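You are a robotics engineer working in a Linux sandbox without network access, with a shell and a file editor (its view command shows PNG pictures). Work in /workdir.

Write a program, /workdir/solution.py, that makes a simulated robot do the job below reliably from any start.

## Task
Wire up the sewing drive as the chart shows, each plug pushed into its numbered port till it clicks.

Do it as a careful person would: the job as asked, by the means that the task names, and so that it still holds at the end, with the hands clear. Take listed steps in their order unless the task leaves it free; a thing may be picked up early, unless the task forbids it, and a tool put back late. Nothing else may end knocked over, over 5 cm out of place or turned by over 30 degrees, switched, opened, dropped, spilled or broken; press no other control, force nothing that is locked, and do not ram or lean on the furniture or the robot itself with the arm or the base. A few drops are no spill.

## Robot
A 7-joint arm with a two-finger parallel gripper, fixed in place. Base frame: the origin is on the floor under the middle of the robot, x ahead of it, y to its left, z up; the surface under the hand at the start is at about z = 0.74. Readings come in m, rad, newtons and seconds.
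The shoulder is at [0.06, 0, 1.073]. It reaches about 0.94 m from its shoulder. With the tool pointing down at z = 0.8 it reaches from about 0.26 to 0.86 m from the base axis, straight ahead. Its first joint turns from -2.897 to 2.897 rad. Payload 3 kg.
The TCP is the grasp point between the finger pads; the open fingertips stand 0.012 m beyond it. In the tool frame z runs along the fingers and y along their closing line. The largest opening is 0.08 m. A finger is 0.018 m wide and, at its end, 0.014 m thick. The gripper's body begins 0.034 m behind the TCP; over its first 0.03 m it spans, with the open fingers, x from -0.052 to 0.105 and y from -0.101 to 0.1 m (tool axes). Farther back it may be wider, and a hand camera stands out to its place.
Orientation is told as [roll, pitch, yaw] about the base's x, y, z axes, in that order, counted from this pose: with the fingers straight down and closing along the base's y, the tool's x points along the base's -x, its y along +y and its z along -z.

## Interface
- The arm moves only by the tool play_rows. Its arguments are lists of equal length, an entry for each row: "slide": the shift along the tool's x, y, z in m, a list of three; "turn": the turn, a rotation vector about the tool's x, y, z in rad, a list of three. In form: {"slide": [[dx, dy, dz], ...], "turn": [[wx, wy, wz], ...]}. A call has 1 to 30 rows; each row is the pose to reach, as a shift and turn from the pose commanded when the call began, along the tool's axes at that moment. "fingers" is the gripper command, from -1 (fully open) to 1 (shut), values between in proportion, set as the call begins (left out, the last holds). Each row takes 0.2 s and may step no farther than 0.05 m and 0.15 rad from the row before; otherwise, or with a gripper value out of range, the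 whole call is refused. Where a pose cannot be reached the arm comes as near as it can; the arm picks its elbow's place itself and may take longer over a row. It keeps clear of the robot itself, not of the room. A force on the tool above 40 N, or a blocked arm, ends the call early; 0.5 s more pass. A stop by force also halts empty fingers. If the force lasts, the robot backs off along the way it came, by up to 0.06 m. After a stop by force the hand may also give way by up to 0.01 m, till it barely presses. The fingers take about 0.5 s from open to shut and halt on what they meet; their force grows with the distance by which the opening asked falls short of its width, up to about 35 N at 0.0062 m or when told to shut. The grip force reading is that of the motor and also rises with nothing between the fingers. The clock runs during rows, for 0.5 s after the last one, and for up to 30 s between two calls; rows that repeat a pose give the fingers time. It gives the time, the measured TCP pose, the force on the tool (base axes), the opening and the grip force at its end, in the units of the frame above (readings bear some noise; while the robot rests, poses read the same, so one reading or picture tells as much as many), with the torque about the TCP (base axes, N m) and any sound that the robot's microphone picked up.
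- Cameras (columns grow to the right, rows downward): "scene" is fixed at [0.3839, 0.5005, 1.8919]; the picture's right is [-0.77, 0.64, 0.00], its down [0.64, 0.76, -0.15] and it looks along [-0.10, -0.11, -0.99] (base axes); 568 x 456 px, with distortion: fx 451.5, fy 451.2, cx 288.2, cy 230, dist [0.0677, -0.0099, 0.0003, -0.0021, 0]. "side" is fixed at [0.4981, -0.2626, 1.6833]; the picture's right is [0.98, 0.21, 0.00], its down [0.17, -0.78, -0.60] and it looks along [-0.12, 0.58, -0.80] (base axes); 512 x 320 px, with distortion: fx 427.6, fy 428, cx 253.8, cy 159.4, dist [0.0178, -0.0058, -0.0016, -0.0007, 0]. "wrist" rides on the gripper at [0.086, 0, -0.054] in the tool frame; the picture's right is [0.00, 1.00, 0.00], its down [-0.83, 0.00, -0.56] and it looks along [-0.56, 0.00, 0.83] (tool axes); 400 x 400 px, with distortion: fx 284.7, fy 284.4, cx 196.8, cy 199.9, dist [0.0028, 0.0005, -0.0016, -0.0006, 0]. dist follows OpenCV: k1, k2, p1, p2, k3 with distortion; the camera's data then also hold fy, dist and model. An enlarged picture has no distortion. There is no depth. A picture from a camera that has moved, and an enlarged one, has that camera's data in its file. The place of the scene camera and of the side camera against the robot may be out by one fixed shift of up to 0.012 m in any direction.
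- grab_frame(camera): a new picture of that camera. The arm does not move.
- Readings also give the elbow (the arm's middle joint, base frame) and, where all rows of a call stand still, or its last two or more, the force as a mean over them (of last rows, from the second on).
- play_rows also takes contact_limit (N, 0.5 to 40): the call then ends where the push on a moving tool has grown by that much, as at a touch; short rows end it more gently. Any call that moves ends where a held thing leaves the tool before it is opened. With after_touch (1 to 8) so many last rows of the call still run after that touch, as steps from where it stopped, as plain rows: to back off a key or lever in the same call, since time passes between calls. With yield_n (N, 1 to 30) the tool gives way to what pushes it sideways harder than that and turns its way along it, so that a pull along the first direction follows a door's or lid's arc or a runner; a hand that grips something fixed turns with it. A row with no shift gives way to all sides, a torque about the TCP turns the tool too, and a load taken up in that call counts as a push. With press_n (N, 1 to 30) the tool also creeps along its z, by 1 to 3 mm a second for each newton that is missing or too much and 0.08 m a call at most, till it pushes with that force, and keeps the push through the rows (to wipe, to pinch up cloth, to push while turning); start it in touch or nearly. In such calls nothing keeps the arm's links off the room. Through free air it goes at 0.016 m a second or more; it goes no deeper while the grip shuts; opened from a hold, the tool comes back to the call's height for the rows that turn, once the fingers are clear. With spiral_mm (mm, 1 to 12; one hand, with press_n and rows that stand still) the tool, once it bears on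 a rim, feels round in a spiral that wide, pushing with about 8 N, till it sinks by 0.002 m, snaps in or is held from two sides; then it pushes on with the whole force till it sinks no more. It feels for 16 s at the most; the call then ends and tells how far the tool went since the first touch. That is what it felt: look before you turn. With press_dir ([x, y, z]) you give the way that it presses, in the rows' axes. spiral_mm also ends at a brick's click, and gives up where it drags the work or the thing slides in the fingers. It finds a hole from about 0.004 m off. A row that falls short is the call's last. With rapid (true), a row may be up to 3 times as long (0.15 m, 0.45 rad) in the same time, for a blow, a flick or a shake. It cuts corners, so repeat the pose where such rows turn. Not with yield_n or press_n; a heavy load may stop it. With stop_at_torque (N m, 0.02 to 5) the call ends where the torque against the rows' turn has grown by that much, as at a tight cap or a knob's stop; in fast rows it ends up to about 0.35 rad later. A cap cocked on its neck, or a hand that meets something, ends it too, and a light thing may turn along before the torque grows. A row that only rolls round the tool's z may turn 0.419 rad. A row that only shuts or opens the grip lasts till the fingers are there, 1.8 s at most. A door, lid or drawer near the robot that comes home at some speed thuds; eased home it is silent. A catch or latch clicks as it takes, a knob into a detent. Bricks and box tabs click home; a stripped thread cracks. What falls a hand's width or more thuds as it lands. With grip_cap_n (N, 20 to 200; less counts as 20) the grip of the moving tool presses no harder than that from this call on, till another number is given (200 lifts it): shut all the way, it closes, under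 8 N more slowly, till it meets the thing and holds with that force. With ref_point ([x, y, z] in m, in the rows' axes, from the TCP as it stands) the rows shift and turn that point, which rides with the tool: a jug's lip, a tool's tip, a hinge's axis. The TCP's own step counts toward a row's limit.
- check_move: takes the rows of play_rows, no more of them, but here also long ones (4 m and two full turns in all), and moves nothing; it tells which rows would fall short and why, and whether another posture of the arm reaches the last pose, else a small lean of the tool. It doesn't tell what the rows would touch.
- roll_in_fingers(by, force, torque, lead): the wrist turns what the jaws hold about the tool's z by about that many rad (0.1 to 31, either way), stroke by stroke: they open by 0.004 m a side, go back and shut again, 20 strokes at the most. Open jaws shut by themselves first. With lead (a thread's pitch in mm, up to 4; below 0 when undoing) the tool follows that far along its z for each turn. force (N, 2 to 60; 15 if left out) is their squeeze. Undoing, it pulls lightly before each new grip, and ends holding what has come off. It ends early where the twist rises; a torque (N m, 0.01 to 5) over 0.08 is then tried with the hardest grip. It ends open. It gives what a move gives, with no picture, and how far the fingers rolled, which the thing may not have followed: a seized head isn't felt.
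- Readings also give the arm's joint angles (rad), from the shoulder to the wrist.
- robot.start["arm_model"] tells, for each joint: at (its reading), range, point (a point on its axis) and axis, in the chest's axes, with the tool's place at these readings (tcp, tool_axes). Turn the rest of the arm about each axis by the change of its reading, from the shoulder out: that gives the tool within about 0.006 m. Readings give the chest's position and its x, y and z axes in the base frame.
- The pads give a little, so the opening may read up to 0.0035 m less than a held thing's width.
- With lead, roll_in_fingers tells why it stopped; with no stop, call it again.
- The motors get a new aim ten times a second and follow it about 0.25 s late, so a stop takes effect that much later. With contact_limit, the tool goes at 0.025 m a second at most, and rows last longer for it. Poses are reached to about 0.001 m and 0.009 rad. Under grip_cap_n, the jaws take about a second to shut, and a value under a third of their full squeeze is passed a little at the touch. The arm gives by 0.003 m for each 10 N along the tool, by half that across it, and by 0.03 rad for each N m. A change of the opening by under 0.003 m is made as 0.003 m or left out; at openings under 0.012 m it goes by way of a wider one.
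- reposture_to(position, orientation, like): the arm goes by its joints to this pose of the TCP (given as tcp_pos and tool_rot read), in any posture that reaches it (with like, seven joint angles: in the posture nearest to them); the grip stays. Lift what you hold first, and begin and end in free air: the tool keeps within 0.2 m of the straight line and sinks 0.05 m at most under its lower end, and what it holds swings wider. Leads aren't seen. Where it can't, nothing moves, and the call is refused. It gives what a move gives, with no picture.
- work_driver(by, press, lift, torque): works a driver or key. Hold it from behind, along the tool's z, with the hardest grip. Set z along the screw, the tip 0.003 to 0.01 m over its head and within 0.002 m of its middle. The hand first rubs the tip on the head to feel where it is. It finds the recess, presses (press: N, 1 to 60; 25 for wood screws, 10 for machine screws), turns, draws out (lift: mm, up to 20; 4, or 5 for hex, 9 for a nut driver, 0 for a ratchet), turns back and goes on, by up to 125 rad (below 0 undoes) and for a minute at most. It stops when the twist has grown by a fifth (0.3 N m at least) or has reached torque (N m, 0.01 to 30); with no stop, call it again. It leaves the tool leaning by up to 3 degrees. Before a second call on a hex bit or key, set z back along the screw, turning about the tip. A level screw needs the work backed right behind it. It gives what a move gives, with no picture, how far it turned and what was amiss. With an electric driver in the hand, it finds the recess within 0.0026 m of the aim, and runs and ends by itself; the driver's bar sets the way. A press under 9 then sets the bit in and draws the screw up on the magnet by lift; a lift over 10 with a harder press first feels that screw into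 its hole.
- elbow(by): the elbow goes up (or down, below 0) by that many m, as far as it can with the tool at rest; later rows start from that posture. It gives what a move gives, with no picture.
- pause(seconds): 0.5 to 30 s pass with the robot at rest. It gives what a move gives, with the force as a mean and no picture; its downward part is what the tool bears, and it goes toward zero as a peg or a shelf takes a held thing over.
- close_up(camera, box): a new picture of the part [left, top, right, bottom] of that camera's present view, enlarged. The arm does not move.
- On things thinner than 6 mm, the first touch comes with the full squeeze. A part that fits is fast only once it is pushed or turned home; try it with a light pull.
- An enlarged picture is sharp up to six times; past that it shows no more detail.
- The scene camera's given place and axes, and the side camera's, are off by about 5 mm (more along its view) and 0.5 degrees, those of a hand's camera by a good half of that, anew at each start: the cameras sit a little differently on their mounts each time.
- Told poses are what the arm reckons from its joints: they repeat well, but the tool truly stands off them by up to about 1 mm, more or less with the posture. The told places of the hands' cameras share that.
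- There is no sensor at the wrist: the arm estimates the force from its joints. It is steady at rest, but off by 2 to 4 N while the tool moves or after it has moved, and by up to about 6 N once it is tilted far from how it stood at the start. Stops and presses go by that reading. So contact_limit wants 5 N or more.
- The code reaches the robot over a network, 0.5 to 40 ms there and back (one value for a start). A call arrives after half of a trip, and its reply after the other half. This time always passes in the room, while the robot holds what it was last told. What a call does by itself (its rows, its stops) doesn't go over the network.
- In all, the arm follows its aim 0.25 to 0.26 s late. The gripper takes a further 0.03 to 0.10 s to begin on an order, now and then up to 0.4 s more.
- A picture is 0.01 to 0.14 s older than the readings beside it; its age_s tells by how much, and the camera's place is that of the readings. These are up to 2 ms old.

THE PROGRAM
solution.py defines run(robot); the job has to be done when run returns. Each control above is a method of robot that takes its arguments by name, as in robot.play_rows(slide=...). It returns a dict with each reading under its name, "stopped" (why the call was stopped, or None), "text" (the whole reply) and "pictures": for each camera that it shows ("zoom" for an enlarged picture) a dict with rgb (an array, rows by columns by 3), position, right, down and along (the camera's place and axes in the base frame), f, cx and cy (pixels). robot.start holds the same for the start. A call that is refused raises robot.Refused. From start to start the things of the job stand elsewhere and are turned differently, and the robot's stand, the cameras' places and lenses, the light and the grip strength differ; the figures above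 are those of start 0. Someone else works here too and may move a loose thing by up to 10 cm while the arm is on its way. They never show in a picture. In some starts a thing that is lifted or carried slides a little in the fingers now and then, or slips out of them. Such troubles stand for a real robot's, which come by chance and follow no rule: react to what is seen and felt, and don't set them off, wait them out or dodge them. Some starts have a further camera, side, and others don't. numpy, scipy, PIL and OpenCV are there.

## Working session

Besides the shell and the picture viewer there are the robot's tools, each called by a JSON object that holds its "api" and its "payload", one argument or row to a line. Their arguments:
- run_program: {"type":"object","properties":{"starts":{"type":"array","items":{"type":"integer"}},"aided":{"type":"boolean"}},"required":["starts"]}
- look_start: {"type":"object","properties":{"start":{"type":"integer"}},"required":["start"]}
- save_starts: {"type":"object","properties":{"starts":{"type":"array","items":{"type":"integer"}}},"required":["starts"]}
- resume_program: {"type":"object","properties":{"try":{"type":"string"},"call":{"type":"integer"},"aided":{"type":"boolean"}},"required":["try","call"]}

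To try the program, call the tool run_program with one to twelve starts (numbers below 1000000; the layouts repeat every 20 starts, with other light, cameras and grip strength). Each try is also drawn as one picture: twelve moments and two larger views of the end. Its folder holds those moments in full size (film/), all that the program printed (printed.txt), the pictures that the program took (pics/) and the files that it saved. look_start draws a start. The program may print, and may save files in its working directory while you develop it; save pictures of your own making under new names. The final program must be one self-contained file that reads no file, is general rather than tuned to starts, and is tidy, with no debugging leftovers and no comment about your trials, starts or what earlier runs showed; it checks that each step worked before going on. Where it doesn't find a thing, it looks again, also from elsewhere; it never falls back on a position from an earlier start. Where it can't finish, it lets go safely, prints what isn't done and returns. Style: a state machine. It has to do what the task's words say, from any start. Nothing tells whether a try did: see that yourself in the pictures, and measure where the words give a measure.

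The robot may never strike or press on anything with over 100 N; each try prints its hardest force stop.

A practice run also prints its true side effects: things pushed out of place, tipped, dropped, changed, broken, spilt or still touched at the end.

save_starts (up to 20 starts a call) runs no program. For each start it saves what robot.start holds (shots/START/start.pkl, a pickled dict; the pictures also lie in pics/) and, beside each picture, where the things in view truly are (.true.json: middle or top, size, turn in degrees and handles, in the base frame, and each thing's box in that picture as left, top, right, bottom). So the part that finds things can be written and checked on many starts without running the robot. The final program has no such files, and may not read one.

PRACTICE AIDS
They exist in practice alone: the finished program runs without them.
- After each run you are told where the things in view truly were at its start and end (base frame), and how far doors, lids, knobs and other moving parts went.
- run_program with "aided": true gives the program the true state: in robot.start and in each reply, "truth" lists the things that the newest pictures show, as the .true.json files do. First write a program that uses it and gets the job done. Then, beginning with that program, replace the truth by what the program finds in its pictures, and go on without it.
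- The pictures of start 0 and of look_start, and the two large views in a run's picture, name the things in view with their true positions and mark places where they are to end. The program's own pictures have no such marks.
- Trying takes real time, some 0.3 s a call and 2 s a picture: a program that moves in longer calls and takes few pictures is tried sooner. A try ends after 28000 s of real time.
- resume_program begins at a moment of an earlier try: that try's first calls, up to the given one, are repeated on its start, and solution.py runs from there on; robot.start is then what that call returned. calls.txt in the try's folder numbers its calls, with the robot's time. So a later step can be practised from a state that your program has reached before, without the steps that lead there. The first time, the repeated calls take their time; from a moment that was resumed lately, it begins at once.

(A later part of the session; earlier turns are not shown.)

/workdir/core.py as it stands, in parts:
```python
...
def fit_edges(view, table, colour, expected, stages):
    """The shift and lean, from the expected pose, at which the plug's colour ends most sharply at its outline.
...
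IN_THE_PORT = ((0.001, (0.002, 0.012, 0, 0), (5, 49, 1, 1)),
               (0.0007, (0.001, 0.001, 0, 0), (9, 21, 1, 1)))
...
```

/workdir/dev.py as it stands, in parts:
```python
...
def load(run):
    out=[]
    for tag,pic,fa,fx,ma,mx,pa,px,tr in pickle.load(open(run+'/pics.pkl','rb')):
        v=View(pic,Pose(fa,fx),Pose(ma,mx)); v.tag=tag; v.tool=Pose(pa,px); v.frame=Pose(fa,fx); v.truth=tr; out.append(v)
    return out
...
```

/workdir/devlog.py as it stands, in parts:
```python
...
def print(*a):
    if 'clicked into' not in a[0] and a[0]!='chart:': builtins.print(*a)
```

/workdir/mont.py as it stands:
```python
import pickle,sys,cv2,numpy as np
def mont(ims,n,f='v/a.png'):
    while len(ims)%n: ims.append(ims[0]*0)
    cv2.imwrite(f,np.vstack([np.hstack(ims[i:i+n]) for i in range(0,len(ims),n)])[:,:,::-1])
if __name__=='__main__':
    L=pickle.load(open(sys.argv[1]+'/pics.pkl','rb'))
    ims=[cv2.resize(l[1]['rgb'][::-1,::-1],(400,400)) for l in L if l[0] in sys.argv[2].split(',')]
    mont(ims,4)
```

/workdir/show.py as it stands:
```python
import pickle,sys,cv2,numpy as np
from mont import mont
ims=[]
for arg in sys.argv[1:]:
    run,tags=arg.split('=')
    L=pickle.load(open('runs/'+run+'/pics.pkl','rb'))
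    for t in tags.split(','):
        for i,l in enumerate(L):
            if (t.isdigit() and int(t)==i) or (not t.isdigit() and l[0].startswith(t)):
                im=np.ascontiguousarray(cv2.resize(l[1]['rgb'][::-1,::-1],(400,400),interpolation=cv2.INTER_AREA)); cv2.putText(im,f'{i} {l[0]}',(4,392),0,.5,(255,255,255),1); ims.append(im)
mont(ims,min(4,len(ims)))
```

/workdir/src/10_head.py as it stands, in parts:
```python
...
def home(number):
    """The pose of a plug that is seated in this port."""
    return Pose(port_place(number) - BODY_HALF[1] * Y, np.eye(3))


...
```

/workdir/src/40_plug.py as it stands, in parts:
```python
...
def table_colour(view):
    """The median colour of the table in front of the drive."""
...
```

```bash
cd /workdir && cat src/20_view.py src/30_drive.py src/40_plug.py src/45_held.py src/50_chart.py
```

```text
# ---------------------------------------------------------------- pictures

class View:
    """A picture with its camera, whose pose is told in some frame."""

    def __init__(self, picture, frame=SAME, mount=SAME):
        self.picture = picture
        self.frame = frame
        self.rgb = picture["rgb"]
        axes = np.column_stack([picture["right"], picture["down"], picture["along"]])
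        self.camera = frame.inverse() @ Pose(np.asarray(picture["position"], float), axes) @ mount
        self.focal = np.array([picture["f"], picture.get("fy", picture["f"])])
        self.middle = np.array([picture["cx"], picture["cy"]])
        self.dist = picture.get("dist", np.zeros(5))

    def project(self, points):
        local = (np.asarray(points) - self.camera.at) @ self.camera.axes
        depth = np.maximum(local[..., 2], 1e-4)
        x, y = np.clip(local[..., 0] / depth, -1.5, 1.5), np.clip(local[..., 1] / depth, -1.5, 1.5)
        k1, k2, p1, p2, k3 = self.dist
        r2 = x * x + y * y
        radial = 1 + r2 * (k1 + r2 * (k2 + r2 * k3))
        bent = np.stack([x * radial + 2 * p1 * x * y + p2 * (r2 + 2 * x * x),
                         y * radial + 2 * p2 * x * y + p1 * (r2 + 2 * y * y)], axis=-1)
        return bent * self.focal + self.middle

    def sample(self, image, points):
        """What an image of this view shows at a grid of points; zero outside of it."""
        pixels = self.project(points).astype(np.float32)
        return cv2.remap(np.asarray(image, np.float32), pixels, None, cv2.INTER_LINEAR)

    def shows(self, points):
        return self.sample(np.ones(self.rgb.shape[:2]), points) > 0.99


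def grid(origin, across, down, half_width, half_height, step):
    """Points on a plane, as rows and columns with the origin in the middle."""
    columns, rows = round(half_width / step), round(half_height / step)
    v, u = np.mgrid[-rows:rows + 1, -columns:columns + 1] * step
    return origin + u[..., None] * across + v[..., None] * down


def likeness(image, pattern, noise):
    """Normalised correlation with the pattern centred on each pixel; flat parts score low."""
    pattern = (pattern - pattern.mean()) / pattern.std() / pattern.size
    size = pattern.shape[::-1]
    spread = cv2.blur(image * image, size) - cv2.blur(image, size) ** 2
    return cv2.filter2D(image, -1, pattern) / np.sqrt(np.maximum(spread, 0) + noise ** 2)


def peak(scores):
    return np.unravel_index(np.argmax(scores), scores.shape)


def ring_pattern(inner, outer, half_width, step):
    radius = np.linalg.norm(grid(np.zeros(3), X, Y, half_width, half_width, step), axis=-1)
    return np.float32(np.clip((outer - radius) / step + 0.5, 0, 1) * np.clip((radius - inner) / step + 0.5, 0, 1))


def find_marks(view, plane, pattern, least):
    """The points on a grid where the picture is at least that much like the pattern."""
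    size = len(pattern)
    scores = likeness(view.sample(view.rgb.mean(axis=2), plane), pattern, 3)
    in_view = cv2.erode(view.shows(plane).astype(np.uint8), np.ones(pattern.shape), borderValue=0) > 0
    peaks = (scores == cv2.dilate(scores, np.ones((size // 2 | 1,) * 2))) & (scores > least) & in_view
    ways = plane[0, 1] - plane[0, 0], plane[1, 0] - plane[0, 0]
    marks = []
    for row, column in np.argwhere(peaks):
        lines = scores[row, column - 1:column + 2], scores[row - 1:row + 2, column]
        marks.append(plane[row, column] + sum(way * (a - c) / (2 * min(a - 2 * b + c, -1e-9))
                                              for way, (a, b, c) in zip(ways, lines)))
    return marks


def whole_rows(marks, pitch, slack):
    """Rows of a mark for each port, evenly spaced by this vector to within that share of it."""
    length = np.linalg.norm(pitch)
    for first, last in itertools.permutations(marks, 2):
        if np.linalg.norm((last - first) / (PORTS - 1) - pitch) < slack * length:
            misses = np.linalg.norm(np.linspace(first, last, PORTS)[:, None] - np.array(marks), axis=-1)
            if misses.min(axis=1).max() < slack * length:
                yield {number + 1: marks[index] for number, index in enumerate(misses.argmin(axis=1))}


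# ---------------------------------------------------------------- the drive

LID_MIDDLE = 0.044


def lid_pattern(step):
    """The lid from above, with a margin: port numbers, vent slots and lettering."""
    fine = 0.0005
    columns, rows = 2 * round(0.144 / step) + 1, 2 * round(0.054 / step) + 1
    lid = np.full((round(rows * step / fine), round(columns * step / fine)), 0.45, np.float32)

    def pixel(x, y):
        return round(lid.shape[1] / 2 + x / fine), round(lid.shape[0] / 2 - (y - LID_MIDDLE) / fine)

    cv2.rectangle(lid, pixel(-0.15, 0.088), pixel(0.15, 0.11), 0.75, -1)
    cv2.rectangle(lid, pixel(-0.133, 0.0), pixel(0.133, 0.088), 1.0, -1)
    for number in range(1, PORTS + 1):
        corner = pixel(port_place(number)[0] - 0.0085, 0.008)
        cv2.putText(lid, str(number), corner, cv2.FONT_HERSHEY_SIMPLEX, 1.7, 0.25, 7)
    for x in 0.050 + 0.0081 * np.arange(9):
        cv2.rectangle(lid, pixel(x - 0.0015, 0.040), pixel(x + 0.0015, 0.079), 0.25, -1)
    cv2.rectangle(lid, pixel(-0.119, 0.068), pixel(0.027, 0.075), 0.65, -1)
    cv2.rectangle(lid, pixel(-0.119, 0.039), pixel(-0.008, 0.057), 0.9, -1)
    return cv2.resize(lid, (columns, rows), interpolation=cv2.INTER_AREA)


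def find_lids(view, around, reach, headings):
    """Places that look like the drive's lid, as (score, the drive's frame), the best first."""
    step = 0.003
    middle = np.array([around[0], around[1], NOMINAL_TABLE + LID_HEIGHT])
    pattern = cv2.GaussianBlur(lid_pattern(step), (0, 0), 0.8)
    marks = (pattern - cv2.GaussianBlur(pattern, (0, 0), 3))[5:-5, 6:-6]
    grey = view.rgb.min(axis=2)
    found = []
    for heading in headings:
        axes = turned(heading)
        points = grid(middle, axes[:, 0], -axes[:, 1], reach, reach, step)
        top = cv2.GaussianBlur(view.sample(grey, points), (0, 0), 0.6)
        detail = top - cv2.GaussianBlur(top, (0, 0), 3)
        scores = (likeness(top, pattern, 8) + likeness(detail, marks, 3)) / 2
        best = peak(scores)
        origin = points[best] - LID_MIDDLE * axes[:, 1] - LID_HEIGHT * Z
        found.append((float(scores[best]), Pose(origin, axes)))
    return sorted(found, key=lambda lid: -lid[0])


def find_rings(view, slack):
    """Middles of the port rings, as points on the drive's supposed face."""
    step = 0.0005
    margin = slack + 0.014
    face = grid(PORT_HEIGHT * Z, X, -Z, port_place(PORTS)[0] + margin, margin, step)
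    return find_marks(view, face, ring_pattern(*RING_RADII, 0.013, step), 0.72)


def numbered(rings):
    """The rings that lie where a port is expected, by port number."""
    return {number: ring for number in range(1, PORTS + 1) for ring in rings
            if np.linalg.norm(ring - port_place(number)) < 0.008}


def sighting(view, rings):
    """A picture with the places of the ports found in it, and their pixels."""
    if len(rings) < 3:
        raise Trouble("the ports are not in view")
    return view.picture, np.array([port_place(number) for number in rings]), view.project(list(rings.values()))


def fit_drive(sightings, frame):
    """The drive's frame and the hand camera's mounting error that best explain the sightings.

    Also gives the misfit in pixels.
    """
    def unpack(values):
        return (frame @ Pose(values[:3], turned(values[3])),
                Pose(values[4:7], Rotation.from_rotvec(values[7:]).as_matrix()))

    def misfit(values):
        misses = [(View(picture, *unpack(values)).project(places) - pixels).ravel() / 0.4
                  for picture, places, pixels in sightings]
        height = frame.at[2] + values[2] - NOMINAL_TABLE
        return np.concatenate(misses + [values[4:7] / 0.003, values[7:] / 0.005, [height / 0.001]])

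    fit = least_squares(misfit, np.zeros(10), x_scale=0.001, loss="soft_l1")
    return *unpack(fit.x), 0.4 * np.sqrt(np.mean(fit.fun[:-7] ** 2))


# ---------------------------------------------------------------- plugs and leads

def table_colour(view):
    """The median colour of the table in front of the drive."""
    points = grid(-0.1 * Y, X, Y, 0.2, 0.08, 0.004)
    shown = view.sample(view.rgb, points)[view.shows(points)]
    if len(shown) < 50:
        raise Trouble("the table is not in view")
    return np.median(shown, axis=0)


def log_colours(rgb, table):
    """Hue as two log ratios, and log brightness, all against the table's."""
    floor = 0.07 * table.mean()
    logs = np.log((np.asarray(rgb, np.float32) + floor) / (table + floor))
    return -np.diff(logs, axis=-1), logs.mean(axis=-1)


def colour_covers(rgb, table):
    """For each colour, how much of each pixel a plug or lead of that colour covers."""
    hue, light = log_colours(rgb, table)
    covers = {}
    for name, typical in COLOURS.items():
        typical = np.array(typical)
        share = hue @ typical / (typical @ typical)
        astray = np.linalg.norm(hue - share[..., None] * typical, axis=-1)
        if name == "white":
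            cover = np.clip(share, 0, 1) * np.clip((light - 0.05) / 0.3, 0, 1) * np.clip(3 - astray / 0.06, 0, 1)
            cover *= np.clip(4 - 2 * share, 0, 1)
        else:
            cover = np.clip((share - 0.25) / 0.5, 0, 1) * np.clip(3 - astray / 0.12, 0, 1)
        covers[name] = cover.astype(np.float32)
    return covers


def rounded_box(half, rounding=0.0):
    ways = np.array([way for way in itertools.product((0, 1), repeat=3) if any(way)], float)
    corner = half - rounding + rounding * ways / np.linalg.norm(ways, axis=1, keepdims=True)
    return np.concatenate([corner * signs for signs in itertools.product((-1, 1), repeat=3)])


def cone(*rims):
    angles = np.linspace(0, 2 * np.pi, 16, endpoint=False)
    return np.array([(radius * np.cos(a), y, radius * np.sin(a)) for y, radius in rims for a in angles])


BODY = rounded_box(BODY_HALF, BODY_ROUNDING)
SLEEVE_END = -BODY_HALF[1] - SLEEVE_LENGTH
SLEEVE = cone((-BODY_HALF[1], SLEEVE_RADII[0]), (SLEEVE_END, SLEEVE_RADII[1]))
LEAD_START = cone((SLEEVE_END + 0.001, 0.004), (SLEEVE_END - 0.015, 0.008))


def outside_by(view, shape, pixels):
    """How many pixels these lie outside of a convex shape's outline; below zero inside."""
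    projected = view.project(shape)
    hull = projected[cv2.convexHull(projected.astype(np.float32), returnPoints=False).ravel()]
    edges = np.roll(hull, -1, axis=0) - hull
    normals = edges[:, ::-1] * (1, -1) / (np.linalg.norm(edges, axis=1, keepdims=True) + 1e-12)
    return (pixels @ normals.T - (hull * normals).sum(axis=1)).max(axis=1)


def fit_outline(view, covers, colour, guess):
    """The pose on the table that best fits a plug's outline to its colour, and the share that disagrees."""
    cover = covers[colour]
    others = np.max([other for name, other in covers.items() if name not in (colour, "white")], axis=0)
    others = cv2.dilate(others, np.ones((3, 3)))
    scales = np.array([0.01, 0.01, 0.5])

    def posed(values):
        return guess @ Pose(values[0] * X + values[1] * Y, turned(values[2]))

    def distance(values, pixels):
        pose = posed(values)
        return np.minimum(outside_by(view, pose.place(BODY), pixels), outside_by(view, pose.place(SLEEVE), pixels))

    values = np.zeros(len(scales))
    for band in (0.004, 0.002, 0.0015):
        pose = posed(values)
        per_metre = view.focal[0] / np.linalg.norm(pose.at - view.camera.at)
        width = max(band * per_metre, 2.5)
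        corners = view.project(pose.place(np.concatenate([BODY, SLEEVE])))
        low = np.maximum(corners.min(axis=0) - width, 0).astype(int)
        high = np.minimum(corners.max(axis=0) + width + 1, cover.shape[::-1]).astype(int)
        if np.any(high - low < 4):
            return pose, 1.0
        pixels = np.mgrid[low[0]:high[0], low[1]:high[1]].reshape(2, -1).T
        pixels = pixels[(np.abs(distance(values, pixels)) < width) & (others[pixels[:, 1], pixels[:, 0]] < 0.5)]
        pixels = pixels[outside_by(view, pose.place(LEAD_START), pixels) > 0]
        if len(pixels) < 40:
            return pose, 1.0
        pixels = pixels[::1 + len(pixels) // 2500]
        seen = cover[pixels[:, 1], pixels[:, 0]]

        def misfit(trial):
            drawn = 0.5 - 0.5 * np.tanh(distance(trial, pixels) / (0.3 * width))
            return np.concatenate([drawn - seen, trial / scales])

        fit = least_squares(misfit, values, x_scale=scales, loss="soft_l1", f_scale=0.3, max_nfev=15)
        values = fit.x
    return posed(values), float(np.mean(np.abs(fit.fun[:len(pixels)]) > 0.5))


def plug_pattern(heading, step):
    """Weights for a plug from above: its body and sleeve count for it, the ground beside them against."""
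    local = grid(np.zeros(3), X, -Y, 0.03, 0.03, step) @ turned(heading)
    x, y = np.abs(local[..., 0]), local[..., 1]
    body = (x < 0.0075) & (np.abs(y) < 0.0115)
    sleeve = (x < 0.003) & (y < -0.012) & (y > -0.028)
    beside = (x < 0.015) & (y < 0.021) & (y > -0.024) & ((x > 0.0105) | (y > 0.014) | ((y < -0.016) & (x > 0.007)))
    return (0.8 * body / body.sum() + 0.2 * sleeve / sleeve.sum() - beside / beside.sum()).astype(np.float32)


def find_loose(view, covers, colour, around, half_width, half_height):
    """The plug of that colour that lies on the table within this window, or None."""
    step = 0.001
    points = grid(np.array([around[0], around[1], 0.012]), X, -Y, half_width, half_height, step)
    top = view.sample(covers[colour], points) * (points[..., 1] < -0.002)
    blobs = cv2.GaussianBlur(top, (0, 0), 5) - cv2.GaussianBlur(top, (0, 0), 15)
    padded = np.pad(top, 38)
    headings = np.radians(np.arange(-100, 101, 10))
    patterns = [plug_pattern(heading, step) for heading in headings]
    best_score, guess = 0.55, None
    for _ in range(4):
        row, column = peak(blobs)
        if blobs[row, column] < 0.2:
            break
        cv2.circle(blobs, (int(column), int(row)), 15, 0, -1)
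        window = padded[row:row + 77, column:column + 77]
        scores = np.array([cv2.matchTemplate(window, pattern, cv2.TM_CCORR) for pattern in patterns])
        turn, down, right = peak(scores)
        if scores.max() > best_score:
            best_score = scores.max()
            at = points[row, column] + step * ((right - 8) * X - (down - 8) * Y)
            guess = Pose(np.array([at[0], at[1], BODY_HALF[2]]), turned(headings[turn]))
    if guess is None:
        return None
    pose, misfit = fit_outline(view, covers, colour, guess)
    return pose if misfit < 0.15 and pose.at[1] < -0.018 else None


def in_port(view, covers, colour, number):
    """Whether that colour shows where the back of a plug in this port would be."""
    back = grid(home(number).place((0.0, -0.013, 0.005)), X, Y, 0.002, 0.005, 0.001)
    return view.sample(covers[colour], back).mean() > 0.4


def body_edges(sight):
    """Points on the body's outline when it is seen from behind and above, and the ways outward from them."""
    up = np.array([0.0, -sight[2], sight[1]]) / np.linalg.norm(sight[1:])
    core = BODY_HALF - BODY_ROUNDING
    front = core * (0, 1, 1)
    edges = [(front + x * X, up) for x in np.linspace(-0.005, 0.005, 10)]
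    for side in (-X, X):
        edges += [(x * side - front, -up) for x in np.linspace(0.004, 0.006, 3)]
        edges += [(core[0] * side - front, np.sin(a) * side - np.cos(a) * up) for a in np.radians((20, 35, 50, 65))]
        edges += [(core[0] * side - core[1] * Y + z * Z, side) for z in np.linspace(-0.005, 0.005, 5)]
    points, outward = np.array(edges).transpose(1, 0, 2)
    return points + BODY_ROUNDING * outward, outward


def fit_edges(view, table, colour, expected, stages):
    """The shift and lean, from the expected pose, at which the plug's colour ends most sharply at its outline.

    Each stage of the search gives the edges' width, then the span and the count of trials for x, y, z and
    lean. Also gives how plainly the outline shows, from 0 to 1.
    """
    sight = -expected.inverse().place(view.camera.at)
    points, outward = body_edges(sight)
    hue, shade = log_colours(view.rgb, table)
    if colour != "white":
        tint = np.subtract(COLOURS[colour], COLOURS["white"])
        shade = hue @ tint / (tint @ tint)
        points = points - GLOSSY_RIM * outward
    best = np.zeros(4)
    for width, spans, counts in stages:
        image = cv2.GaussianBlur(np.float32(shade), (0, 0), 0.5 * width * view.focal[0] / np.linalg.norm(sight))
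        ranges = [np.linspace(-span, span, count) for span, count in zip(spans, counts)]
        trials = best + np.array(list(itertools.product(*ranges)))
        leans = Rotation.from_rotvec(np.outer(-trials[:, 3], X)).as_matrix()
        inside, outside = (view.sample(image, expected.place(trials[:, None, :3] + (points + way * outward) @ leans))
                           for way in (-width, width))
        scores = np.tanh((inside - outside) / 0.5).mean(axis=1)
        best = trials[np.argmax(scores - 0.02 * np.linalg.norm(trials / (0.004, 0.004, 0.008, 0.4), axis=1))]
    return best[:3], best[3], scores.max()


IN_THE_FINGERS = ((0.0008, (0.0016, 0.006, 0.012, 0.7), (5, 5, 41, 29)),
                  (0.0004, (0.0006, 0.003, 0.0018, 0.08), (5, 9, 19, 11)),
                  (0.0003, (0.0002, 0.0012, 0.0006, 0.03), (5, 9, 13, 9)))
IN_THE_PORT = ((0.001, (0.002, 0.012, 0, 0), (5, 49, 1, 1)),
               (0.0007, (0.001, 0.001, 0, 0), (9, 21, 1, 1)))


# ---------------------------------------------------------------- the chart

CHART_MIDDLE = np.array([0.0, 0.19, 0.14])
CHART_DOWN = -turned(0.0, np.radians(55))[:, 1]
CHART_PITCH = 0.029
PRINT_STRENGTH = 0.8


def chart_wiring(view):
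    """The port number of each colour, from the plugs drawn beside the chart's numbered discs."""
    step = 0.0015
    sheet = grid(CHART_MIDDLE, X, CHART_DOWN, 0.28, 0.22, step)
    discs = find_marks(view, sheet, -ring_pattern(0.005, 0.0125, 0.0165, step), 0.45)
    for column in whole_rows(discs, CHART_PITCH * CHART_DOWN, 0.3):
        pitch = np.linalg.norm(column[PORTS] - column[1]) / (PORTS - 1)
        hues = []
        for disc in column.values():
            swatch = view.sample(view.rgb, grid(disc + 1.7 * pitch * X, X, CHART_DOWN, 0.006, 0.004, step))
            around = view.sample(view.rgb, grid(disc + 2.8 * pitch * X, X, CHART_DOWN, 0.008, pitch / 2, step))
            paper = np.percentile(around, 70, axis=(0, 1))
            hues.append(log_colours(np.median(swatch, axis=(0, 1)), paper)[0])
        typical = PRINT_STRENGTH * (np.array(list(COLOURS.values())) - COLOURS["white"])
        misses = np.linalg.norm(np.array(hues)[:, None] - typical, axis=-1)
        rows, colours = linear_sum_assignment(misses)
        if misses[rows, colours].max() < 0.5:
            return {list(COLOURS)[colour]: int(row) + 1 for row, colour in zip(rows, colours)}
    return {}
```

```bash
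cd /workdir && tail -n +150 runs/013_start10/out.txt | cut -c1-160 | grep -v '^   #.* t[0-9]' ; ls runs/013_start10; cat dev.py
```

```text
let_go yellow
survey yellow
   #110 pic 23 true (-0.1 -12.7 41.1 h0.4)
study white
   #112 pic 24 true (-26.8 -58.9 9.1 h-1.6)
   plug (-27.9 -60.1 8.0 h-1.7) 
grasp white
carry white
aim white
   #122 pic 25 true (35.0 -31.4 41.1 h0.4)
   #123 pic 26 true (35.0 -31.4 41.1 h0.4)
   plug (35.1 -30.5 39.5 h-0.0) tool lean 12.9
insert white
let_go white
survey white
   #132 pic 27 true (34.9 -12.4 41.1 h0.4)
study orange
   #134 pic 28 true (107.6 -109.9 9.1 h-5.6)
   plug (106.8 -110.0 8.0 h-5.8) 
grasp orange
carry orange
aim orange
   #143 pic 29 true (71.0 -32.2 41.1 h0.4)
   #144 pic 30 true (70.0 -32.2 41.1 h0.4)
   plug (70.3 -30.2 39.9 h-0.3) tool lean 6.3
insert orange
let_go orange
survey orange
   #151 pic 31 true (69.9 -12.2 41.1 h0.4)
study blue
   #153 pic 32 true (161.7 -121.6 9.1 h-6.6)
   plug (160.4 -121.7 8.0 h-6.7) 
grasp blue
carry blue
aim blue
   #162 pic 33 true (105.0 -33.0 42.1 h0.4)
   #163 pic 34 true (105.0 -33.0 42.1 h0.4)
   plug (105.1 -29.9 40.3 h0.0) tool lean 12.0
insert blue
let_go blue
survey blue
   #171 pic 35 true (104.9 -12.0 41.1 h0.4)
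inspect blue
   #173 pic 36 true (104.9 -12.0 41.1 h0.4)
   #175 pic 37 true (104.9 -12.0 41.1 h0.4)
reseat red
insert red
let_go red
survey red
   #187 pic 38 true (-105.1 -13.4 41.1 h0.4)
inspect red
   #189 pic 39 true (-105.1 -13.4 41.1 h0.4)
   #191 pic 40 true (-105.1 -13.4 41.1 h0.4)
finish red
calls.txt
film
film.png
out.txt
pics
pics.pkl
printed.txt
solution.py
from core import *
import core,pickle,glob,sys,time
from mont import mont
np.set_printoptions(suppress=True,linewidth=200,precision=1)
def fmt(p): return 'None' if p is None else '(%.1f %.1f %.1f h%.1f l%.1f)'%(*(p.at*1e3),np.degrees(p.heading),np.degrees(np.arcsin(p.axes[2,1])))
def load(run):
    out=[]
    for tag,pic,fa,fx,ma,mx,pa,px,tr in pickle.load(open(run+'/pics.pkl','rb')):
        v=View(pic,Pose(fa,fx),Pose(ma,mx)); v.tag=tag; v.tool=Pose(pa,px); v.frame=Pose(fa,fx); v.truth=tr; out.append(v)
    return out
def true_plug(v,c):
    T=v.truth['things'] if isinstance(v.truth,dict) else v.truth
    for t in T or []:
        if t['name']==c+' plug': return v.frame.inverse()@Pose(np.array(t['centre']),turned(np.radians(t['yaw'])))
```

```bash
cd /workdir && tail -n 36 runs/013_start10/out.txt | cut -c1-160; cat runs/013_start10/printed.txt; python3 - <<'E'
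from dev import *
V=load('runs/013_start10')
tab=table_colour(V[5])
W=dict(red=1,green=2,purple=3,yellow=4,white=5,orange=6,blue=7)
for i in (36,37,39,40):
    print(i,[ (c,round(-1e3*fit_edges(V[i],tab,c,home(n),IN_THE_PORT)[0][1],1)) for c,n in W.items()])
E
```

```text
   #166 t243 [105.4 -14.9  49.8] F [ -1.2 -11.7   5.1] w15.1 heard: snap  contact_limit
let_go blue
   #167 t244 [105.4 -14.9  49.7] F [-0.9 -4.2  1.2] w15.1 
   #168 t245 [105.2 -14.8  50.9] F [ 0.4 -1.   1.1] w21.3  fingers
   #169 t247 [104.8 -15.1 115.1] F [-1.3 -0.8  0.4] w21.3 
survey blue
   #170 t249 [ -0.3 -56.8 279.7] F [ 1.4 -3.1  2. ] w79.9  fingers
   #171 pic 35 true (104.9 -12.0 41.1 h0.4)
inspect blue
   #172 t250 [-49.6   3.  140. ] F [-2.5 -2.9  1.8] w79.9  fingers
   #173 pic 36 true (104.9 -12.0 41.1 h0.4)
   #174 t252 [ 50.4   2.1 139.8] F [-0.9 -2.3  1.7] w79.9  fingers
   #175 pic 37 true (104.9 -12.0 41.1 h0.4)
reseat red
   #176 t254 [-105.4  -17.5   84.5] F [ 0.5 -2.9  2.5] w21.9  fingers
   #177 t255 [-105.2  -17.3   85.7] F [-0.2 -3.3  2.1] w21.9 
   #178 t256 [-104.6  -18.1   84.6] F [ 0.  -1.6  0.2] w21.9 
   #179 t258 [-105.2  -17.8   50.9] F [-1.2 -0.2  0.5] w21.9  contact_limit
   #180 t259 [-104.9  -17.6   50.9] F [-0.2  0.6  0.6] w15.1  fingers
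insert red
   #181 t261 [-104.9  -16.4   50.7] F [  3.9 -13.1   4.8] w15.1  contact_limit
   #182 t276 [-104.8  -14.5   52.4] F [ 1.7 -1.2  1.1] w15.1 6: it sank and bears again, or is held from two sides press_n spiral_mm
let_go red
   #183 t277 [-104.8  -14.5   52.4] F [ 1.  -1.2  1.5] w15.1 
   #184 t278 [-104.8  -14.5   52.4] F [ 0.4 -0.6  1.6] w21.1  fingers
   #185 t280 [-105.2  -14.8  114.2] F [ 1.1 -0.3  0.6] w21.1 
survey red
   #186 t282 [  0.3 -56.9 280.3] F [-2.4 -2.   3.1] w79.9  fingers
   #187 pic 38 true (-105.1 -13.4 41.1 h0.4)
inspect red
   #188 t283 [-50.1   2.1 139.5] F [ 0.  -0.6  1.7] w79.9  fingers
   #189 pic 39 true (-105.1 -13.4 41.1 h0.4)
   #190 t285 [ 50.5   2.1 140.5] F [-1.  -2.   2.5] w79.9  fingers
   #191 pic 40 true (-105.1 -13.4 41.1 h0.4)
finish red
   #192 t287 [-1.000e-01 -5.680e+01  2.802e+02] F [-0.8 -0.8  2.8] w79.9  fingers
grasp yellow: a finger came down on something
done: all plugs are home in their ports
36 [('red', np.float64(2.6)), ('green', np.float64(2.1)), ('purple', np.float64(0.5)), ('yellow', np.float64(0.6)), ('white', np.float64(1.7)), ('orange', np.float64(0.1)), ('blue', np.float64(-0.0))]
37 [('red', np.float64(-0.0)), ('green', np.float64(2.4)), ('purple', np.float64(0.8)), ('yellow', np.float64(0.3)), ('white', np.float64(1.2)), ('orange', np.float64(-0.2)), ('blue', np.float64(0.4))]
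39 [('red', np.float64(1.0)), ('green', np.float64(2.5)), ('purple', np.float64(0.9)), ('yellow', np.float64(1.1)), ('white', np.float64(2.0)), ('orange', np.float64(0.6)), ('blue', np.float64(-0.0))]
40 [('red', np.float64(-0.0)), ('green', np.float64(2.4)), ('purple', np.float64(0.4)), ('yellow', np.float64(0.4)), ('white', np.float64(1.0)), ('orange', np.float64(-0.2)), ('blue', np.float64(0.4))]
```

{"api": "run_program", "payload": {
  "starts": [11,16,19,6,17],
  "aided": true
}}

```text
start 11: the program ran to its end; ended at 232 s after 163 calls; force stops 0; side effects: none; picture: runs/014_start11/film.png
truly, at the start (base frame, m): red lead middle [0.216, 0.501, 0.744]; red plug middle [0.266, 0.466, 0.748], turned -44.0 degrees; yellow lead middle [0.19, 0.484, 0.744]; yellow plug middle [0.299, 0.432, 0.748], turned -47.0 degrees; green lead middle [0.16, 0.483, 0.743]; green plug middle [0.336, 0.414, 0.748], turned -50.0 degrees; white lead middle [0.136, 0.478, 0.743]; white plug middle [0.379, 0.375, 0.748], turned -50.0 degrees; blue lead middle [0.498, 0.231, 0.744]; blue plug middle [0.47, 0.297, 0.748], turned -44.0 degrees; orange lead middle [0.502, 0.175, 0.743]; orange plug middle [0.444, 0.323, 0.748], turned -39.0 degrees; purple lead middle [0.499, 0.138, 0.743]; purple plug middle [0.409, 0.356, 0.748], turned -48.0 degrees; wiring chart middle [0.585, 0.611, 0.873], turned -45.0 degrees
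truly, at the end (base frame, m): red lead middle [0.27, 0.504, 0.757]; red plug middle [0.364, 0.512, 0.78], turned -45.0 degrees; yellow lead middle [0.28, 0.473, 0.754]; yellow plug middle [0.438, 0.438, 0.78], turned -45.0 degrees; green lead middle [0.202, 0.496, 0.749]; green plug middle [0.389, 0.487, 0.78], turned -45.0 degrees; white lead middle [0.18, 0.493, 0.747]; white plug middle [0.463, 0.413, 0.78], turned -45.0 degrees; blue lead middle [0.504, 0.27, 0.756]; blue plug middle [0.512, 0.364, 0.78], turned -45.0 degrees; orange lead middle [0.506, 0.22, 0.751]; orange plug middle [0.487, 0.389, 0.78], turned -45.0 degrees; purple lead middle [0.489, 0.212, 0.748]; purple plug middle [0.413, 0.463, 0.78], turned -45.0 degrees; wiring chart middle [0.585, 0.611, 0.873], turned -45.0 degrees
done: all plugs are home in their ports

start 16: the program ran to its end; ended at 253 s after 193 calls; force stops 0; side effects: none; picture: runs/014_start16/film.png
truly, at the start (base frame, m): red lead middle [0.331, 0.548, 0.744]; red plug middle [0.402, 0.534, 0.748], turned -52.0 degrees; yellow lead middle [0.315, 0.536, 0.744]; yellow plug middle [0.45, 0.521, 0.748], turned -52.0 degrees; green lead middle [0.267, 0.512, 0.743]; green plug middle [0.437, 0.423, 0.748], turned -37.0 degrees; white lead middle [0.243, 0.513, 0.743]; white plug middle [0.484, 0.41, 0.748], turned -41.0 degrees; blue lead middle [0.614, 0.249, 0.744]; blue plug middle [0.586, 0.304, 0.748], turned -41.0 degrees; orange lead middle [0.608, 0.213, 0.743]; orange plug middle [0.546, 0.365, 0.748], turned -42.0 degrees; purple lead middle [0.607, 0.174, 0.743]; purple plug middle [0.52, 0.394, 0.748], turned -42.0 degrees
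truly, at the end (base frame, m): red lead middle [0.378, 0.537, 0.758]; red plug middle [0.469, 0.546, 0.781], turned -43.0 degrees; yellow lead middle [0.315, 0.536, 0.744]; yellow plug middle [0.45, 0.521, 0.748], turned -52.0 degrees; green lead middle [0.288, 0.545, 0.75]; green plug middle [0.495, 0.523, 0.78], turned -45.0 degrees; white lead middle [0.282, 0.531, 0.747]; white plug middle [0.569, 0.449, 0.78], turned -45.0 degrees; blue lead middle [0.609, 0.306, 0.757]; blue plug middle [0.618, 0.399, 0.78], turned -46.0 degrees; orange lead middle [0.617, 0.251, 0.751]; orange plug middle [0.593, 0.424, 0.78], turned -46.0 degrees; purple lead middle [0.593, 0.252, 0.749]; purple plug middle [0.519, 0.498, 0.78], turned -45.0 degrees; wiring chart middle [0.736, 0.599, 0.873], turned -43.0 degrees
grasp yellow: stopped in row 12: the force on the tool changed by as much as was asked
study yellow: the plug is no longer there
study yellow: the plug is no longer there
study yellow: the plug is no longer there
study yellow: the plug is no longer there
study yellow: the plug is no longer there
study yellow: the plug is no longer there
study yellow: the plug is no longer there
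study yellow: the plug is no longer there
study yellow: the plug is no longer there
not done: the yellow plug is not home in port 4

start 19: the program ran to its end; ended at 409 s after 281 calls; force stops 1, the hardest at 48 N; side effects: none; picture: runs/014_start19/film.png
truly, at the start (base frame, m): red lead middle [0.219, 0.497, 0.744]; red plug middle [0.268, 0.458, 0.748], turned -43.0 degrees; yellow lead middle [0.212, 0.492, 0.744]; yellow plug middle [0.342, 0.481, 0.748], turned -50.0 degrees; green lead middle [0.163, 0.484, 0.743]; green plug middle [0.346, 0.412, 0.748], turned -52.0 degrees; white lead middle [0.143, 0.486, 0.743]; white plug middle [0.407, 0.403, 0.748], turned -43.0 degrees; blue lead middle [0.508, 0.242, 0.744]; blue plug middle [0.508, 0.319, 0.748], turned -46.0 degrees; orange lead middle [0.513, 0.186, 0.743]; orange plug middle [0.478, 0.347, 0.748], turned -39.0 degrees; purple lead middle [0.506, 0.143, 0.743]; purple plug middle [0.432, 0.373, 0.748], turned -42.0 degrees; wiring chart middle [0.581, 0.607, 0.873], turned -47.0 degrees
truly, at the end (base frame, m): red lead middle [0.319, 0.481, 0.777]; red plug middle [0.335, 0.401, 0.756], turned -42.0 degrees; yellow lead middle [0.267, 0.479, 0.756]; yellow plug middle [0.437, 0.438, 0.781], turned -48.0 degrees; green lead middle [0.208, 0.491, 0.747]; green plug middle [0.388, 0.485, 0.78], turned -45.0 degrees; white lead middle [0.172, 0.494, 0.747]; white plug middle [0.463, 0.413, 0.78], turned -45.0 degrees; blue lead middle [0.503, 0.271, 0.756]; blue plug middle [0.512, 0.364, 0.78], turned -45.0 degrees; orange lead middle [0.507, 0.219, 0.751]; orange plug middle [0.487, 0.388, 0.78], turned -45.0 degrees; purple lead middle [0.49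, 0.206, 0.748]; purple plug middle [0.413, 0.463, 0.78], turned -45.0 degrees; wiring chart middle [0.581, 0.607, 0.873], turned -47.0 degrees
grasp yellow: stopped in row 13: the force on the tool changed by as much as was asked
carry yellow: stopped in row 8: the force on the tool passed its limit at 48 N (the readings are from after the stop)
drag red: stopped in row 11: the force on the tool changed by as much as was asked
drag red: stopped in row 11: the force on the tool changed by as much as was asked
drag red: stopped in row 11: the force on the tool changed by as much as was asked
drag red: stopped in row 11: the force on the tool changed by as much as was asked
drag red: stopped in row 11: the force on the tool changed by as much as was asked
drag red: stopped in row 10: the force on the tool changed by as much as was asked
drag red: stopped in row 11: the force on the tool changed by as much as was asked
drag red: stopped in row 11: the force on the tool changed by as much as was asked
drag red: stopped in row 11: the force on the tool changed by as much as was asked
not done: the red plug is not home in port 1

start 6: the program ran to its end; ended at 323 s after 234 calls; force stops 0; side effects: none; picture: runs/014_start6/film.png
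truly, at the start (base frame, m): red lead middle [0.365, 0.427, 0.744]; red plug middle [0.425, 0.391, 0.748], turned -48.0 degrees; yellow lead middle [0.357, 0.418, 0.744]; yellow plug middle [0.488, 0.393, 0.748], turned -40.0 degrees; green lead middle [0.323, 0.423, 0.743]; green plug middle [0.526, 0.365, 0.748], turned -40.0 degrees; white lead middle [0.272, 0.403, 0.743]; white plug middle [0.498, 0.296, 0.748], turned -42.0 degrees; blue lead middle [0.639, 0.151, 0.744]; blue plug middle [0.598, 0.209, 0.748], turned -40.0 degrees; orange lead middle [0.644, 0.122, 0.743]; orange plug middle [0.605, 0.285, 0.748], turned -43.0 degrees; purple lead middle [0.645, 0.094, 0.743]; purple plug middle [0.557, 0.338, 0.748], turned -46.0 degrees
truly, at the end (base frame, m): red lead middle [0.41, 0.434, 0.762]; red plug middle [0.505, 0.442, 0.781], turned -46.0 degrees; yellow lead middle [0.419, 0.404, 0.753]; yellow plug middle [0.579, 0.367, 0.78], turned -45.0 degrees; green lead middle [0.407, 0.444, 0.773]; green plug middle [0.529, 0.416, 0.781], turned -43.0 degrees; white lead middle [0.326, 0.42, 0.747]; white plug middle [0.604, 0.342, 0.78], turned -44.0 degrees; blue lead middle [0.646, 0.199, 0.757]; blue plug middle [0.654, 0.293, 0.78], turned -45.0 degrees; orange lead middle [0.647, 0.147, 0.75]; orange plug middle [0.629, 0.318, 0.78], turned -45.0 degrees; purple lead middle [0.636, 0.135, 0.747]; purple plug middle [0.554, 0.392, 0.78], turned -44.0 degrees; wiring chart middle [0.749, 0.506, 0.873], turned -45.0 degrees
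grasp white: a finger came down on something
aim white: the plug has slid in the fingers
aim white: the plug has slid in the fingers
done: all plugs are home in their ports

start 17: the program ran to its end; ended at 225 s after 151 calls; force stops 0; side effects: none; picture: runs/014_start17/film.png
truly, at the start (base frame, m): red lead middle [0.323, 0.469, 0.744]; red plug middle [0.377, 0.442, 0.748], turned -43.0 degrees; yellow lead middle [0.305, 0.451, 0.744]; yellow plug middle [0.428, 0.402, 0.748], turned -53.0 degrees; green lead middle [0.269, 0.446, 0.743]; green plug middle [0.453, 0.364, 0.748], turned -52.0 degrees; white lead middle [0.249, 0.449, 0.743]; white plug middle [0.517, 0.362, 0.748], turned -46.0 degrees; blue lead middle [0.608, 0.204, 0.744]; blue plug middle [0.598, 0.277, 0.748], turned -49.0 degrees; orange lead middle [0.604, 0.135, 0.743]; orange plug middle [0.543, 0.272, 0.748], turned -50.0 degrees; purple lead middle [0.605, 0.102, 0.743]; purple plug middle [0.52, 0.312, 0.748], turned -46.0 degrees
truly, at the end (base frame, m): red lead middle [0.376, 0.468, 0.757]; red plug middle [0.47, 0.477, 0.78], turned -45.0 degrees; yellow lead middle [0.378, 0.443, 0.754]; yellow plug middle [0.543, 0.403, 0.781], turned -47.0 degrees; green lead middle [0.303, 0.464, 0.749]; green plug middle [0.494, 0.452, 0.78], turned -45.0 degrees; white lead middle [0.277, 0.46, 0.747]; white plug middle [0.568, 0.377, 0.781], turned -45.0 degrees; blue lead middle [0.609, 0.236, 0.756]; blue plug middle [0.618, 0.328, 0.78], turned -45.0 degrees; orange lead middle [0.616, 0.182, 0.753]; orange plug middle [0.593, 0.353, 0.781], turned -45.0 degrees; purple lead middle [0.596, 0.183, 0.748]; purple plug middle [0.519, 0.427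, 0.78], turned -45.0 degrees; wiring chart middle [0.687, 0.576, 0.873], turned -47.0 degrees
done: all plugs are home in their ports
```

```bash
cd /workdir && grep -n -A32 'study yellow' runs/014_start16/out.txt | head -60 | cut -c1-150; python3 - <<'E'
import pickle
L=pickle.load(open('runs/014_start16/pics.pkl','rb')); print([(i,l[0]) for i,l in enumerate(L)][15:30])
E
```

```text
106:study yellow
107-   #75 t109 [-101.1   16.5  139.3] F [-0.8 -2.4  2.4] w79.8  fingers
108-   #76 pic 18 true (-99.4 -45.7 8.5 h-6.8)
109-   plug (-100.9 -46.2 8.0 h-4.1) 
110-grasp yellow
111-   #77 t112 [-127.6  -46.8   64.7] F [-0.9 -1.3  2.5] w0.0  fingers
112-   #78 t115 [-113.3  -48.6   32.3] F [-4.7 -1.2  1.2] w0.0 12: the force on the tool changed by as much as was ask contact_limit
113-  !! Trouble("stopped in row 12: the force on the tool changed by as much as was asked; the com
114-recover yellow
115-let_go yellow
116-   #79 t117 [-113.1  -48.1  115.7] F [-1.6 -1.6 -0.4] w0.0 
117-survey yellow
118-   #80 t118 [ -0.7 -57.1 279.9] F [-2.2 -0.9  1.6] w80.0  fingers
119-   #81 pic 19 true (-99.4 -45.7 8.5 h-6.8)
120:study yellow
121-   #82 t121 [-101.8   16.3  149.7] F [-0.2 -1.3  0.4] w80.0  fingers
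122-   #83 pic 20 true (-99.4 -45.7 8.5 h-6.8)
123-  !! Trouble('the plug is no longer there')
124-recover yellow
125-let_go yellow
126-   #84 t122 [-101.5   16.3  150. ] F [-0.1 -1.5  0.5] w80.0 
127-survey yellow
128-   #85 t124 [-1.000e-01 -5.710e+01  2.802e+02] F [-0.6 -0.3  1.1] w80.0  fingers
129-   #86 pic 21 true (-99.4 -45.7 8.5 h-6.8)
130:study yellow
131-   #87 t126 [-100.7   15.6  158.8] F [-1.2 -1.6  2.2] w80.0  fingers
132-   #88 pic 22 true (-99.4 -45.7 8.5 h-6.8)
133-  !! Trouble('the plug is no longer there')
134-recover yellow
135-let_go yellow
136-   #89 t127 [-100.8   15.7  158.9] F [-1.  -1.6  2. ] w80.0 
137-survey yellow
138-   #90 t128 [ -0.5 -56.9 280.7] F [-0.6 -1.1  1.3] w80.0  fingers
139-   #91 pic 23 true (-99.4 -45.7 8.5 h-6.8)
140:study yellow
141-   #92 t130 [-101.3   15.2  169.3] F [-1.  -1.6  1. ] w80.0  fingers
142-   #93 pic 24 true (-99.4 -45.7 8.5 h-6.8)
143-  !! Trouble('the plug is no longer there')
144-recover yellow
145-let_go yellow
146-   #94 t132 [-101.2   15.3  168.6] F [-1.3 -1.6  1.6] w80.0 
147-survey yellow
148-   #95 t133 [ -0.6 -57.6 280.5] F [-1.  -0.6  2.7] w80.0  fingers
149-   #96 pic 25 true (-99.4 -45.7 8.5 h-6.8)
150:study yellow
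151-   #97 t136 [-101.1   16.   180. ] F [-1.4 -1.6  1.6] w80.0  fingers
152-   #98 pic 26 true (-99.4 -45.7 8.5 h-6.8)
153-  !! Trouble('the plug is no longer there')
154-recover yellow
155-let_go yellow
156-   #99 t136 [-101.    16.   180.2] F [-1.4 -1.4  1.5] w80.0 
157-survey yellow
158-   #100 t138 [  0.7 -56.3 279. ] F [-0.9 -0.6  0.3] w80.0  fingers
159-   #101 pic 27 true (-99.4 -45.7 8.5 h-6.8)
160:study yellow
161-   #102 t140 [-101.6   16.   190.2] F [-1.  -2.1  1.1] w80.0  fingers
162-   #103 pic 28 true (-99.4 -45.7 8.5 h-6.8)
163-  !! Trouble('the plug is no longer there')
164-recover yellow
165-let_go yellow
[(15, 'aim:purple'), (16, 'aim:purple'), (17, 'survey:purple'), (18, 'study:yellow'), (19, 'survey:yellow'), (20, 'study:yellow'), (21, 'survey:yellow'), (22, 'study:yellow'), (23, 'survey:yellow'), (24, 'study:yellow'), (25, 'survey:yellow'), (26, 'study:yellow'), (27, 'survey:yellow'), (28, 'study:yellow'), (29, 'survey:yellow')]
```

```bash
cd /workdir && grep -n -A75 'study yellow' runs/014_start19/out.txt | head -110 | cut -c1-150
```

```text
110:study yellow
111-   #79 t114 [-99.5  13.  139.3] F [0.2 0.1 0.5] w79.9  fingers
112-   #80 pic 18 true (-98.8 -49.9 8.3 h-5.2)
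113-   plug (-98.2 -49.8 8.0 h-3.5) 
114-grasp yellow
115-   #81 t116 [-126.8  -50.7   64.6] F [-0.9 -1.5  2. ] w0.0  fingers
116-   #82 t119 [-107.7  -53.1   33. ] F [-2.6 -3.   0.8] w0.0 13: the force on the tool changed by as much as was ask contact_limit
117-  !! Trouble("stopped in row 13: the force on the tool changed by as much as was asked; the com
118-recover yellow
119-let_go yellow
120-   #83 t121 [-107.   -52.8  114.9] F [-3.9  0.2 -0.5] w0.0 
121-survey yellow
122-   #84 t123 [  0.4 -57.7 279.6] F [-1.1  0.7 -1.8] w79.9  fingers
123-   #85 pic 19 true (-98.8 -49.9 8.3 h-5.2)
124:study yellow
125-   #86 t126 [-98.8  12.5 149.4] F [-0.1  0.2  0.6] w79.9  fingers
126-   #87 pic 20 true (-98.8 -49.9 8.3 h-5.2)
127-   plug (-98.4 -49.8 8.0 h-4.3) 
128-grasp yellow
129-   #88 t128 [-121.5  -56.8   64.7] F [-0.9  0.1  1. ] w0.0  fingers
130-   #89 t131 [-99.6 -53.   32.8] F [-2.9 -3.2  0.8] w0.0  contact_limit
131-   #90 t132 [-99.3 -52.8  32.7] F [-3.8 -1.8  0.8] w21.8  fingers
132-   #91 t133 [-99.3 -52.8  32.8] F [-3.8 -1.8  0.7] w21.8 
133-   #92 t134 [-97.8 -52.4  32.1] F [-4.  -0.8  1. ] w21.8 
134-   #93 t135 [-98.5 -52.8  19.9] F [-3.4 -0.4  3.2] w21.8  contact_limit
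135-   #94 t136 [-98.2 -52.7  19.4] F [-2.3 -0.9  4.1] w15.3  fingers
136-   #95 t138 [-100.8  -78.1   19.8] F [-3.   3.1  2.7] w15.0 
137-carry yellow
138-   #96 t140 [-71.8 -61.4  81.6] F [-3.3 -0.8 -0.8] w15.0 heard: pop 8: the force on the tool passed its limit at 48 N (the 
139-  !! Trouble('stopped in row 8: the force on the tool passed its limit at 48 N (the readings ar
140-recover yellow
141-put_down yellow
142-   #97 t140 [-72.  -62.1  81.3] F [-2.9  0.2 -1.1] w15.0 
143-   #98 t142 [-99.9 -78.5  85.3] F [-0.4  2.   0. ] w15.0 
144-   #99 t146 [-100.4  -78.6   19.5] F [-1.2  1.3  1.1] w15.0 14: the force on the tool changed by as much as was ask contact_limit
145-let_go yellow
146-   #100 t147 [-101.7  -79.    19.7] F [-0.6  1.2  1.6] w15.0 
147-   #101 t148 [-101.6  -79.    19.7] F [-0.2  1.5  1.5] w21.1  fingers
148-   #102 t150 [-101.4  -78.8  114.6] F [-2.3  0.3 -0.8] w21.1 
149-survey yellow
150-   #103 t152 [  0.3 -56.7 280.2] F [-2.1  0.6 -1.3] w79.9  fingers
151-   #104 pic 21 true (-101.8 -76.8 8.3 h-4.2)
152-study red
153-   #105 t154 [-84.4  32.2 149. ] F [-2.3  0.   1.2] w79.9  fingers
154-   #106 pic 22 true (-85.3 -29.5 8.3 h-3.2)
155-   plug (-84.2 -28.8 8.0 h-2.6) 
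156-drag red
157-   #107 t157 [-90.5 -45.5  65. ] F [-0.8  0.3  0.7] w0.0  fingers
158-   #108 t160 [-87.8 -37.   32.6] F [-2.5  0.6  2.2] w0.0 11: the force on the tool changed by as much as was ask contact_limit
159-  !! Trouble("stopped in row 11: the force on the tool changed by as much as was asked; the com
160-recover red
161-let_go red
162-   #109 t161 [-87.6 -37.4 115.3] F [-1.   0.1 -1. ] w0.0 
163-survey red
164-   #110 t163 [ -0.8 -58.8 280.3] F [-1.1  0.  -0.2] w79.6  fingers
165-   #111 pic 23 true (-85.3 -29.5 8.3 h-3.2)
166-study red
167-   #112 t166 [-84.2  32.9 158.5] F [ 0.7 -0.3 -0.8] w79.6  fingers
168-   #113 pic 24 true (-85.3 -29.5 8.3 h-3.2)
169-   plug (-84.4 -28.9 8.0 h-2.5) 
170-drag red
171-   #114 t168 [-89.3 -45.7  65.5] F [-2.4  0.7  1.9] w0.0  fingers
172-   #115 t171 [-87.5 -35.6  32.9] F [-3.3 -1.   0.6] w0.0 11: the force on the tool changed by as much as was ask contact_limit
173-  !! Trouble("stopped in row 11: the force on the tool changed by as much as was asked; the com
174-recover red
175-let_go red
176-   #116 t173 [-86.5 -35.4 115. ] F [-2.2 -0.8 -0.2] w0.0 
177-survey red
178-   #117 t175 [  0.  -57.3 279.9] F [-1.3 -0.3  1.1] w79.6  fingers
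179-   #118 pic 25 true (-85.3 -29.5 8.3 h-3.2)
180-study red
181-   #119 t177 [-84.8  32.  168.8] F [-0.4 -1.8 -0.6] w79.6  fingers
182-   #120 pic 26 true (-85.3 -29.5 8.3 h-3.2)
183-   plug (-84.4 -28.8 8.0 h-3.3) 
184-drag red
185-   #121 t180 [-90.9 -45.2  65.4] F [-2.9  0.1  2.7] w0.0  fingers
186-   #122 t183 [-87.8 -36.2  33.2] F [-1.1 -0.5  0.1] w0.0 11: the force on the tool changed by as much as was ask contact_limit
187-  !! Trouble("stopped in row 11: the force on the tool changed by as much as was asked; the com
188-recover red
189-let_go red
190-   #123 t184 [-87.9 -36.  114.1] F [-1.8  0.5  1.2] w0.0 
191-survey red
192-   #124 t186 [ 1.000e-01 -5.800e+01  2.802e+02] F [-0.4 -0.5  1.4] w79.6  fingers
193-   #125 pic 27 true (-85.3 -29.5 8.3 h-3.2)
194-study red
195-   #126 t189 [-84.5  32.5 178.9] F [-0.4 -0.4  0.1] w79.6  fingers
196-   #127 pic 28 true (-85.3 -29.5 8.3 h-3.2)
197-   plug (-84.4 -28.9 8.0 h-3.2) 
198-drag red
199-   #128 t191 [-91.  -45.4  65.3] F [-2.3 -0.3  2.1] w0.0  fingers
--
278:study yellow
279-   #168 t257 [-101.6  -13.4  159.6] F [-0.7  0.  -0.5] w79.6  fingers
280-   #169 pic 40 true (-101.8 -76.8 8.3 h-4.2)
281-   plug (-100.5 -76.3 8.0 h-2.8) 
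282-grasp yellow
283-   #170 t260 [-100.1  -79.6   65.3] F [-1.6 -3.2  0.7] w0.0  fingers
284-   #171 t262 [-100.4  -79.1   32.2] F [-1.2 -0.2  4. ] w0.0  contact_limit
285-   #172 t263 [-100.4  -79.1   32.2] F [-0.8 -0.1  2.9] w22.1  fingers
286-   #173 t264 [-101.1  -79.4   18.6] F [-1.3  0.   1.6] w22.1  contact_limit
287-   #174 t266 [-100.8  -79.3   18.5] F [-1.7  0.1  1.4] w15.0  fingers
288-carry yellow
289-   #175 t268 [ -0.9 -41.8  85. ] F [-5.7 -0.3 -1.6] w15.0 
290-   #176 t270 [  0.2 -36.3  50.3] F [-3.4  0.4  1.5] w15.0 
291-aim yellow
292-   #177 pic 41 true (-0.5 -34.1 40.3 h-0.2)
293-   #178 pic 42 true (-0.5 -34.1 40.3 h-0.2)
294-   #179 t271 [ -0.3 -34.1  50.5] F [-3.2 -0.9  0.2] w15.0 
295-   plug (-0.1 -30.4 40.0 h0.2) tool lean 10.9
296-insert yellow
```

```bash
cd /workdir && python3 show.py 014_start16=17,18,20,26 014_start19=17,18,21,22
```

```text
(no output)
```

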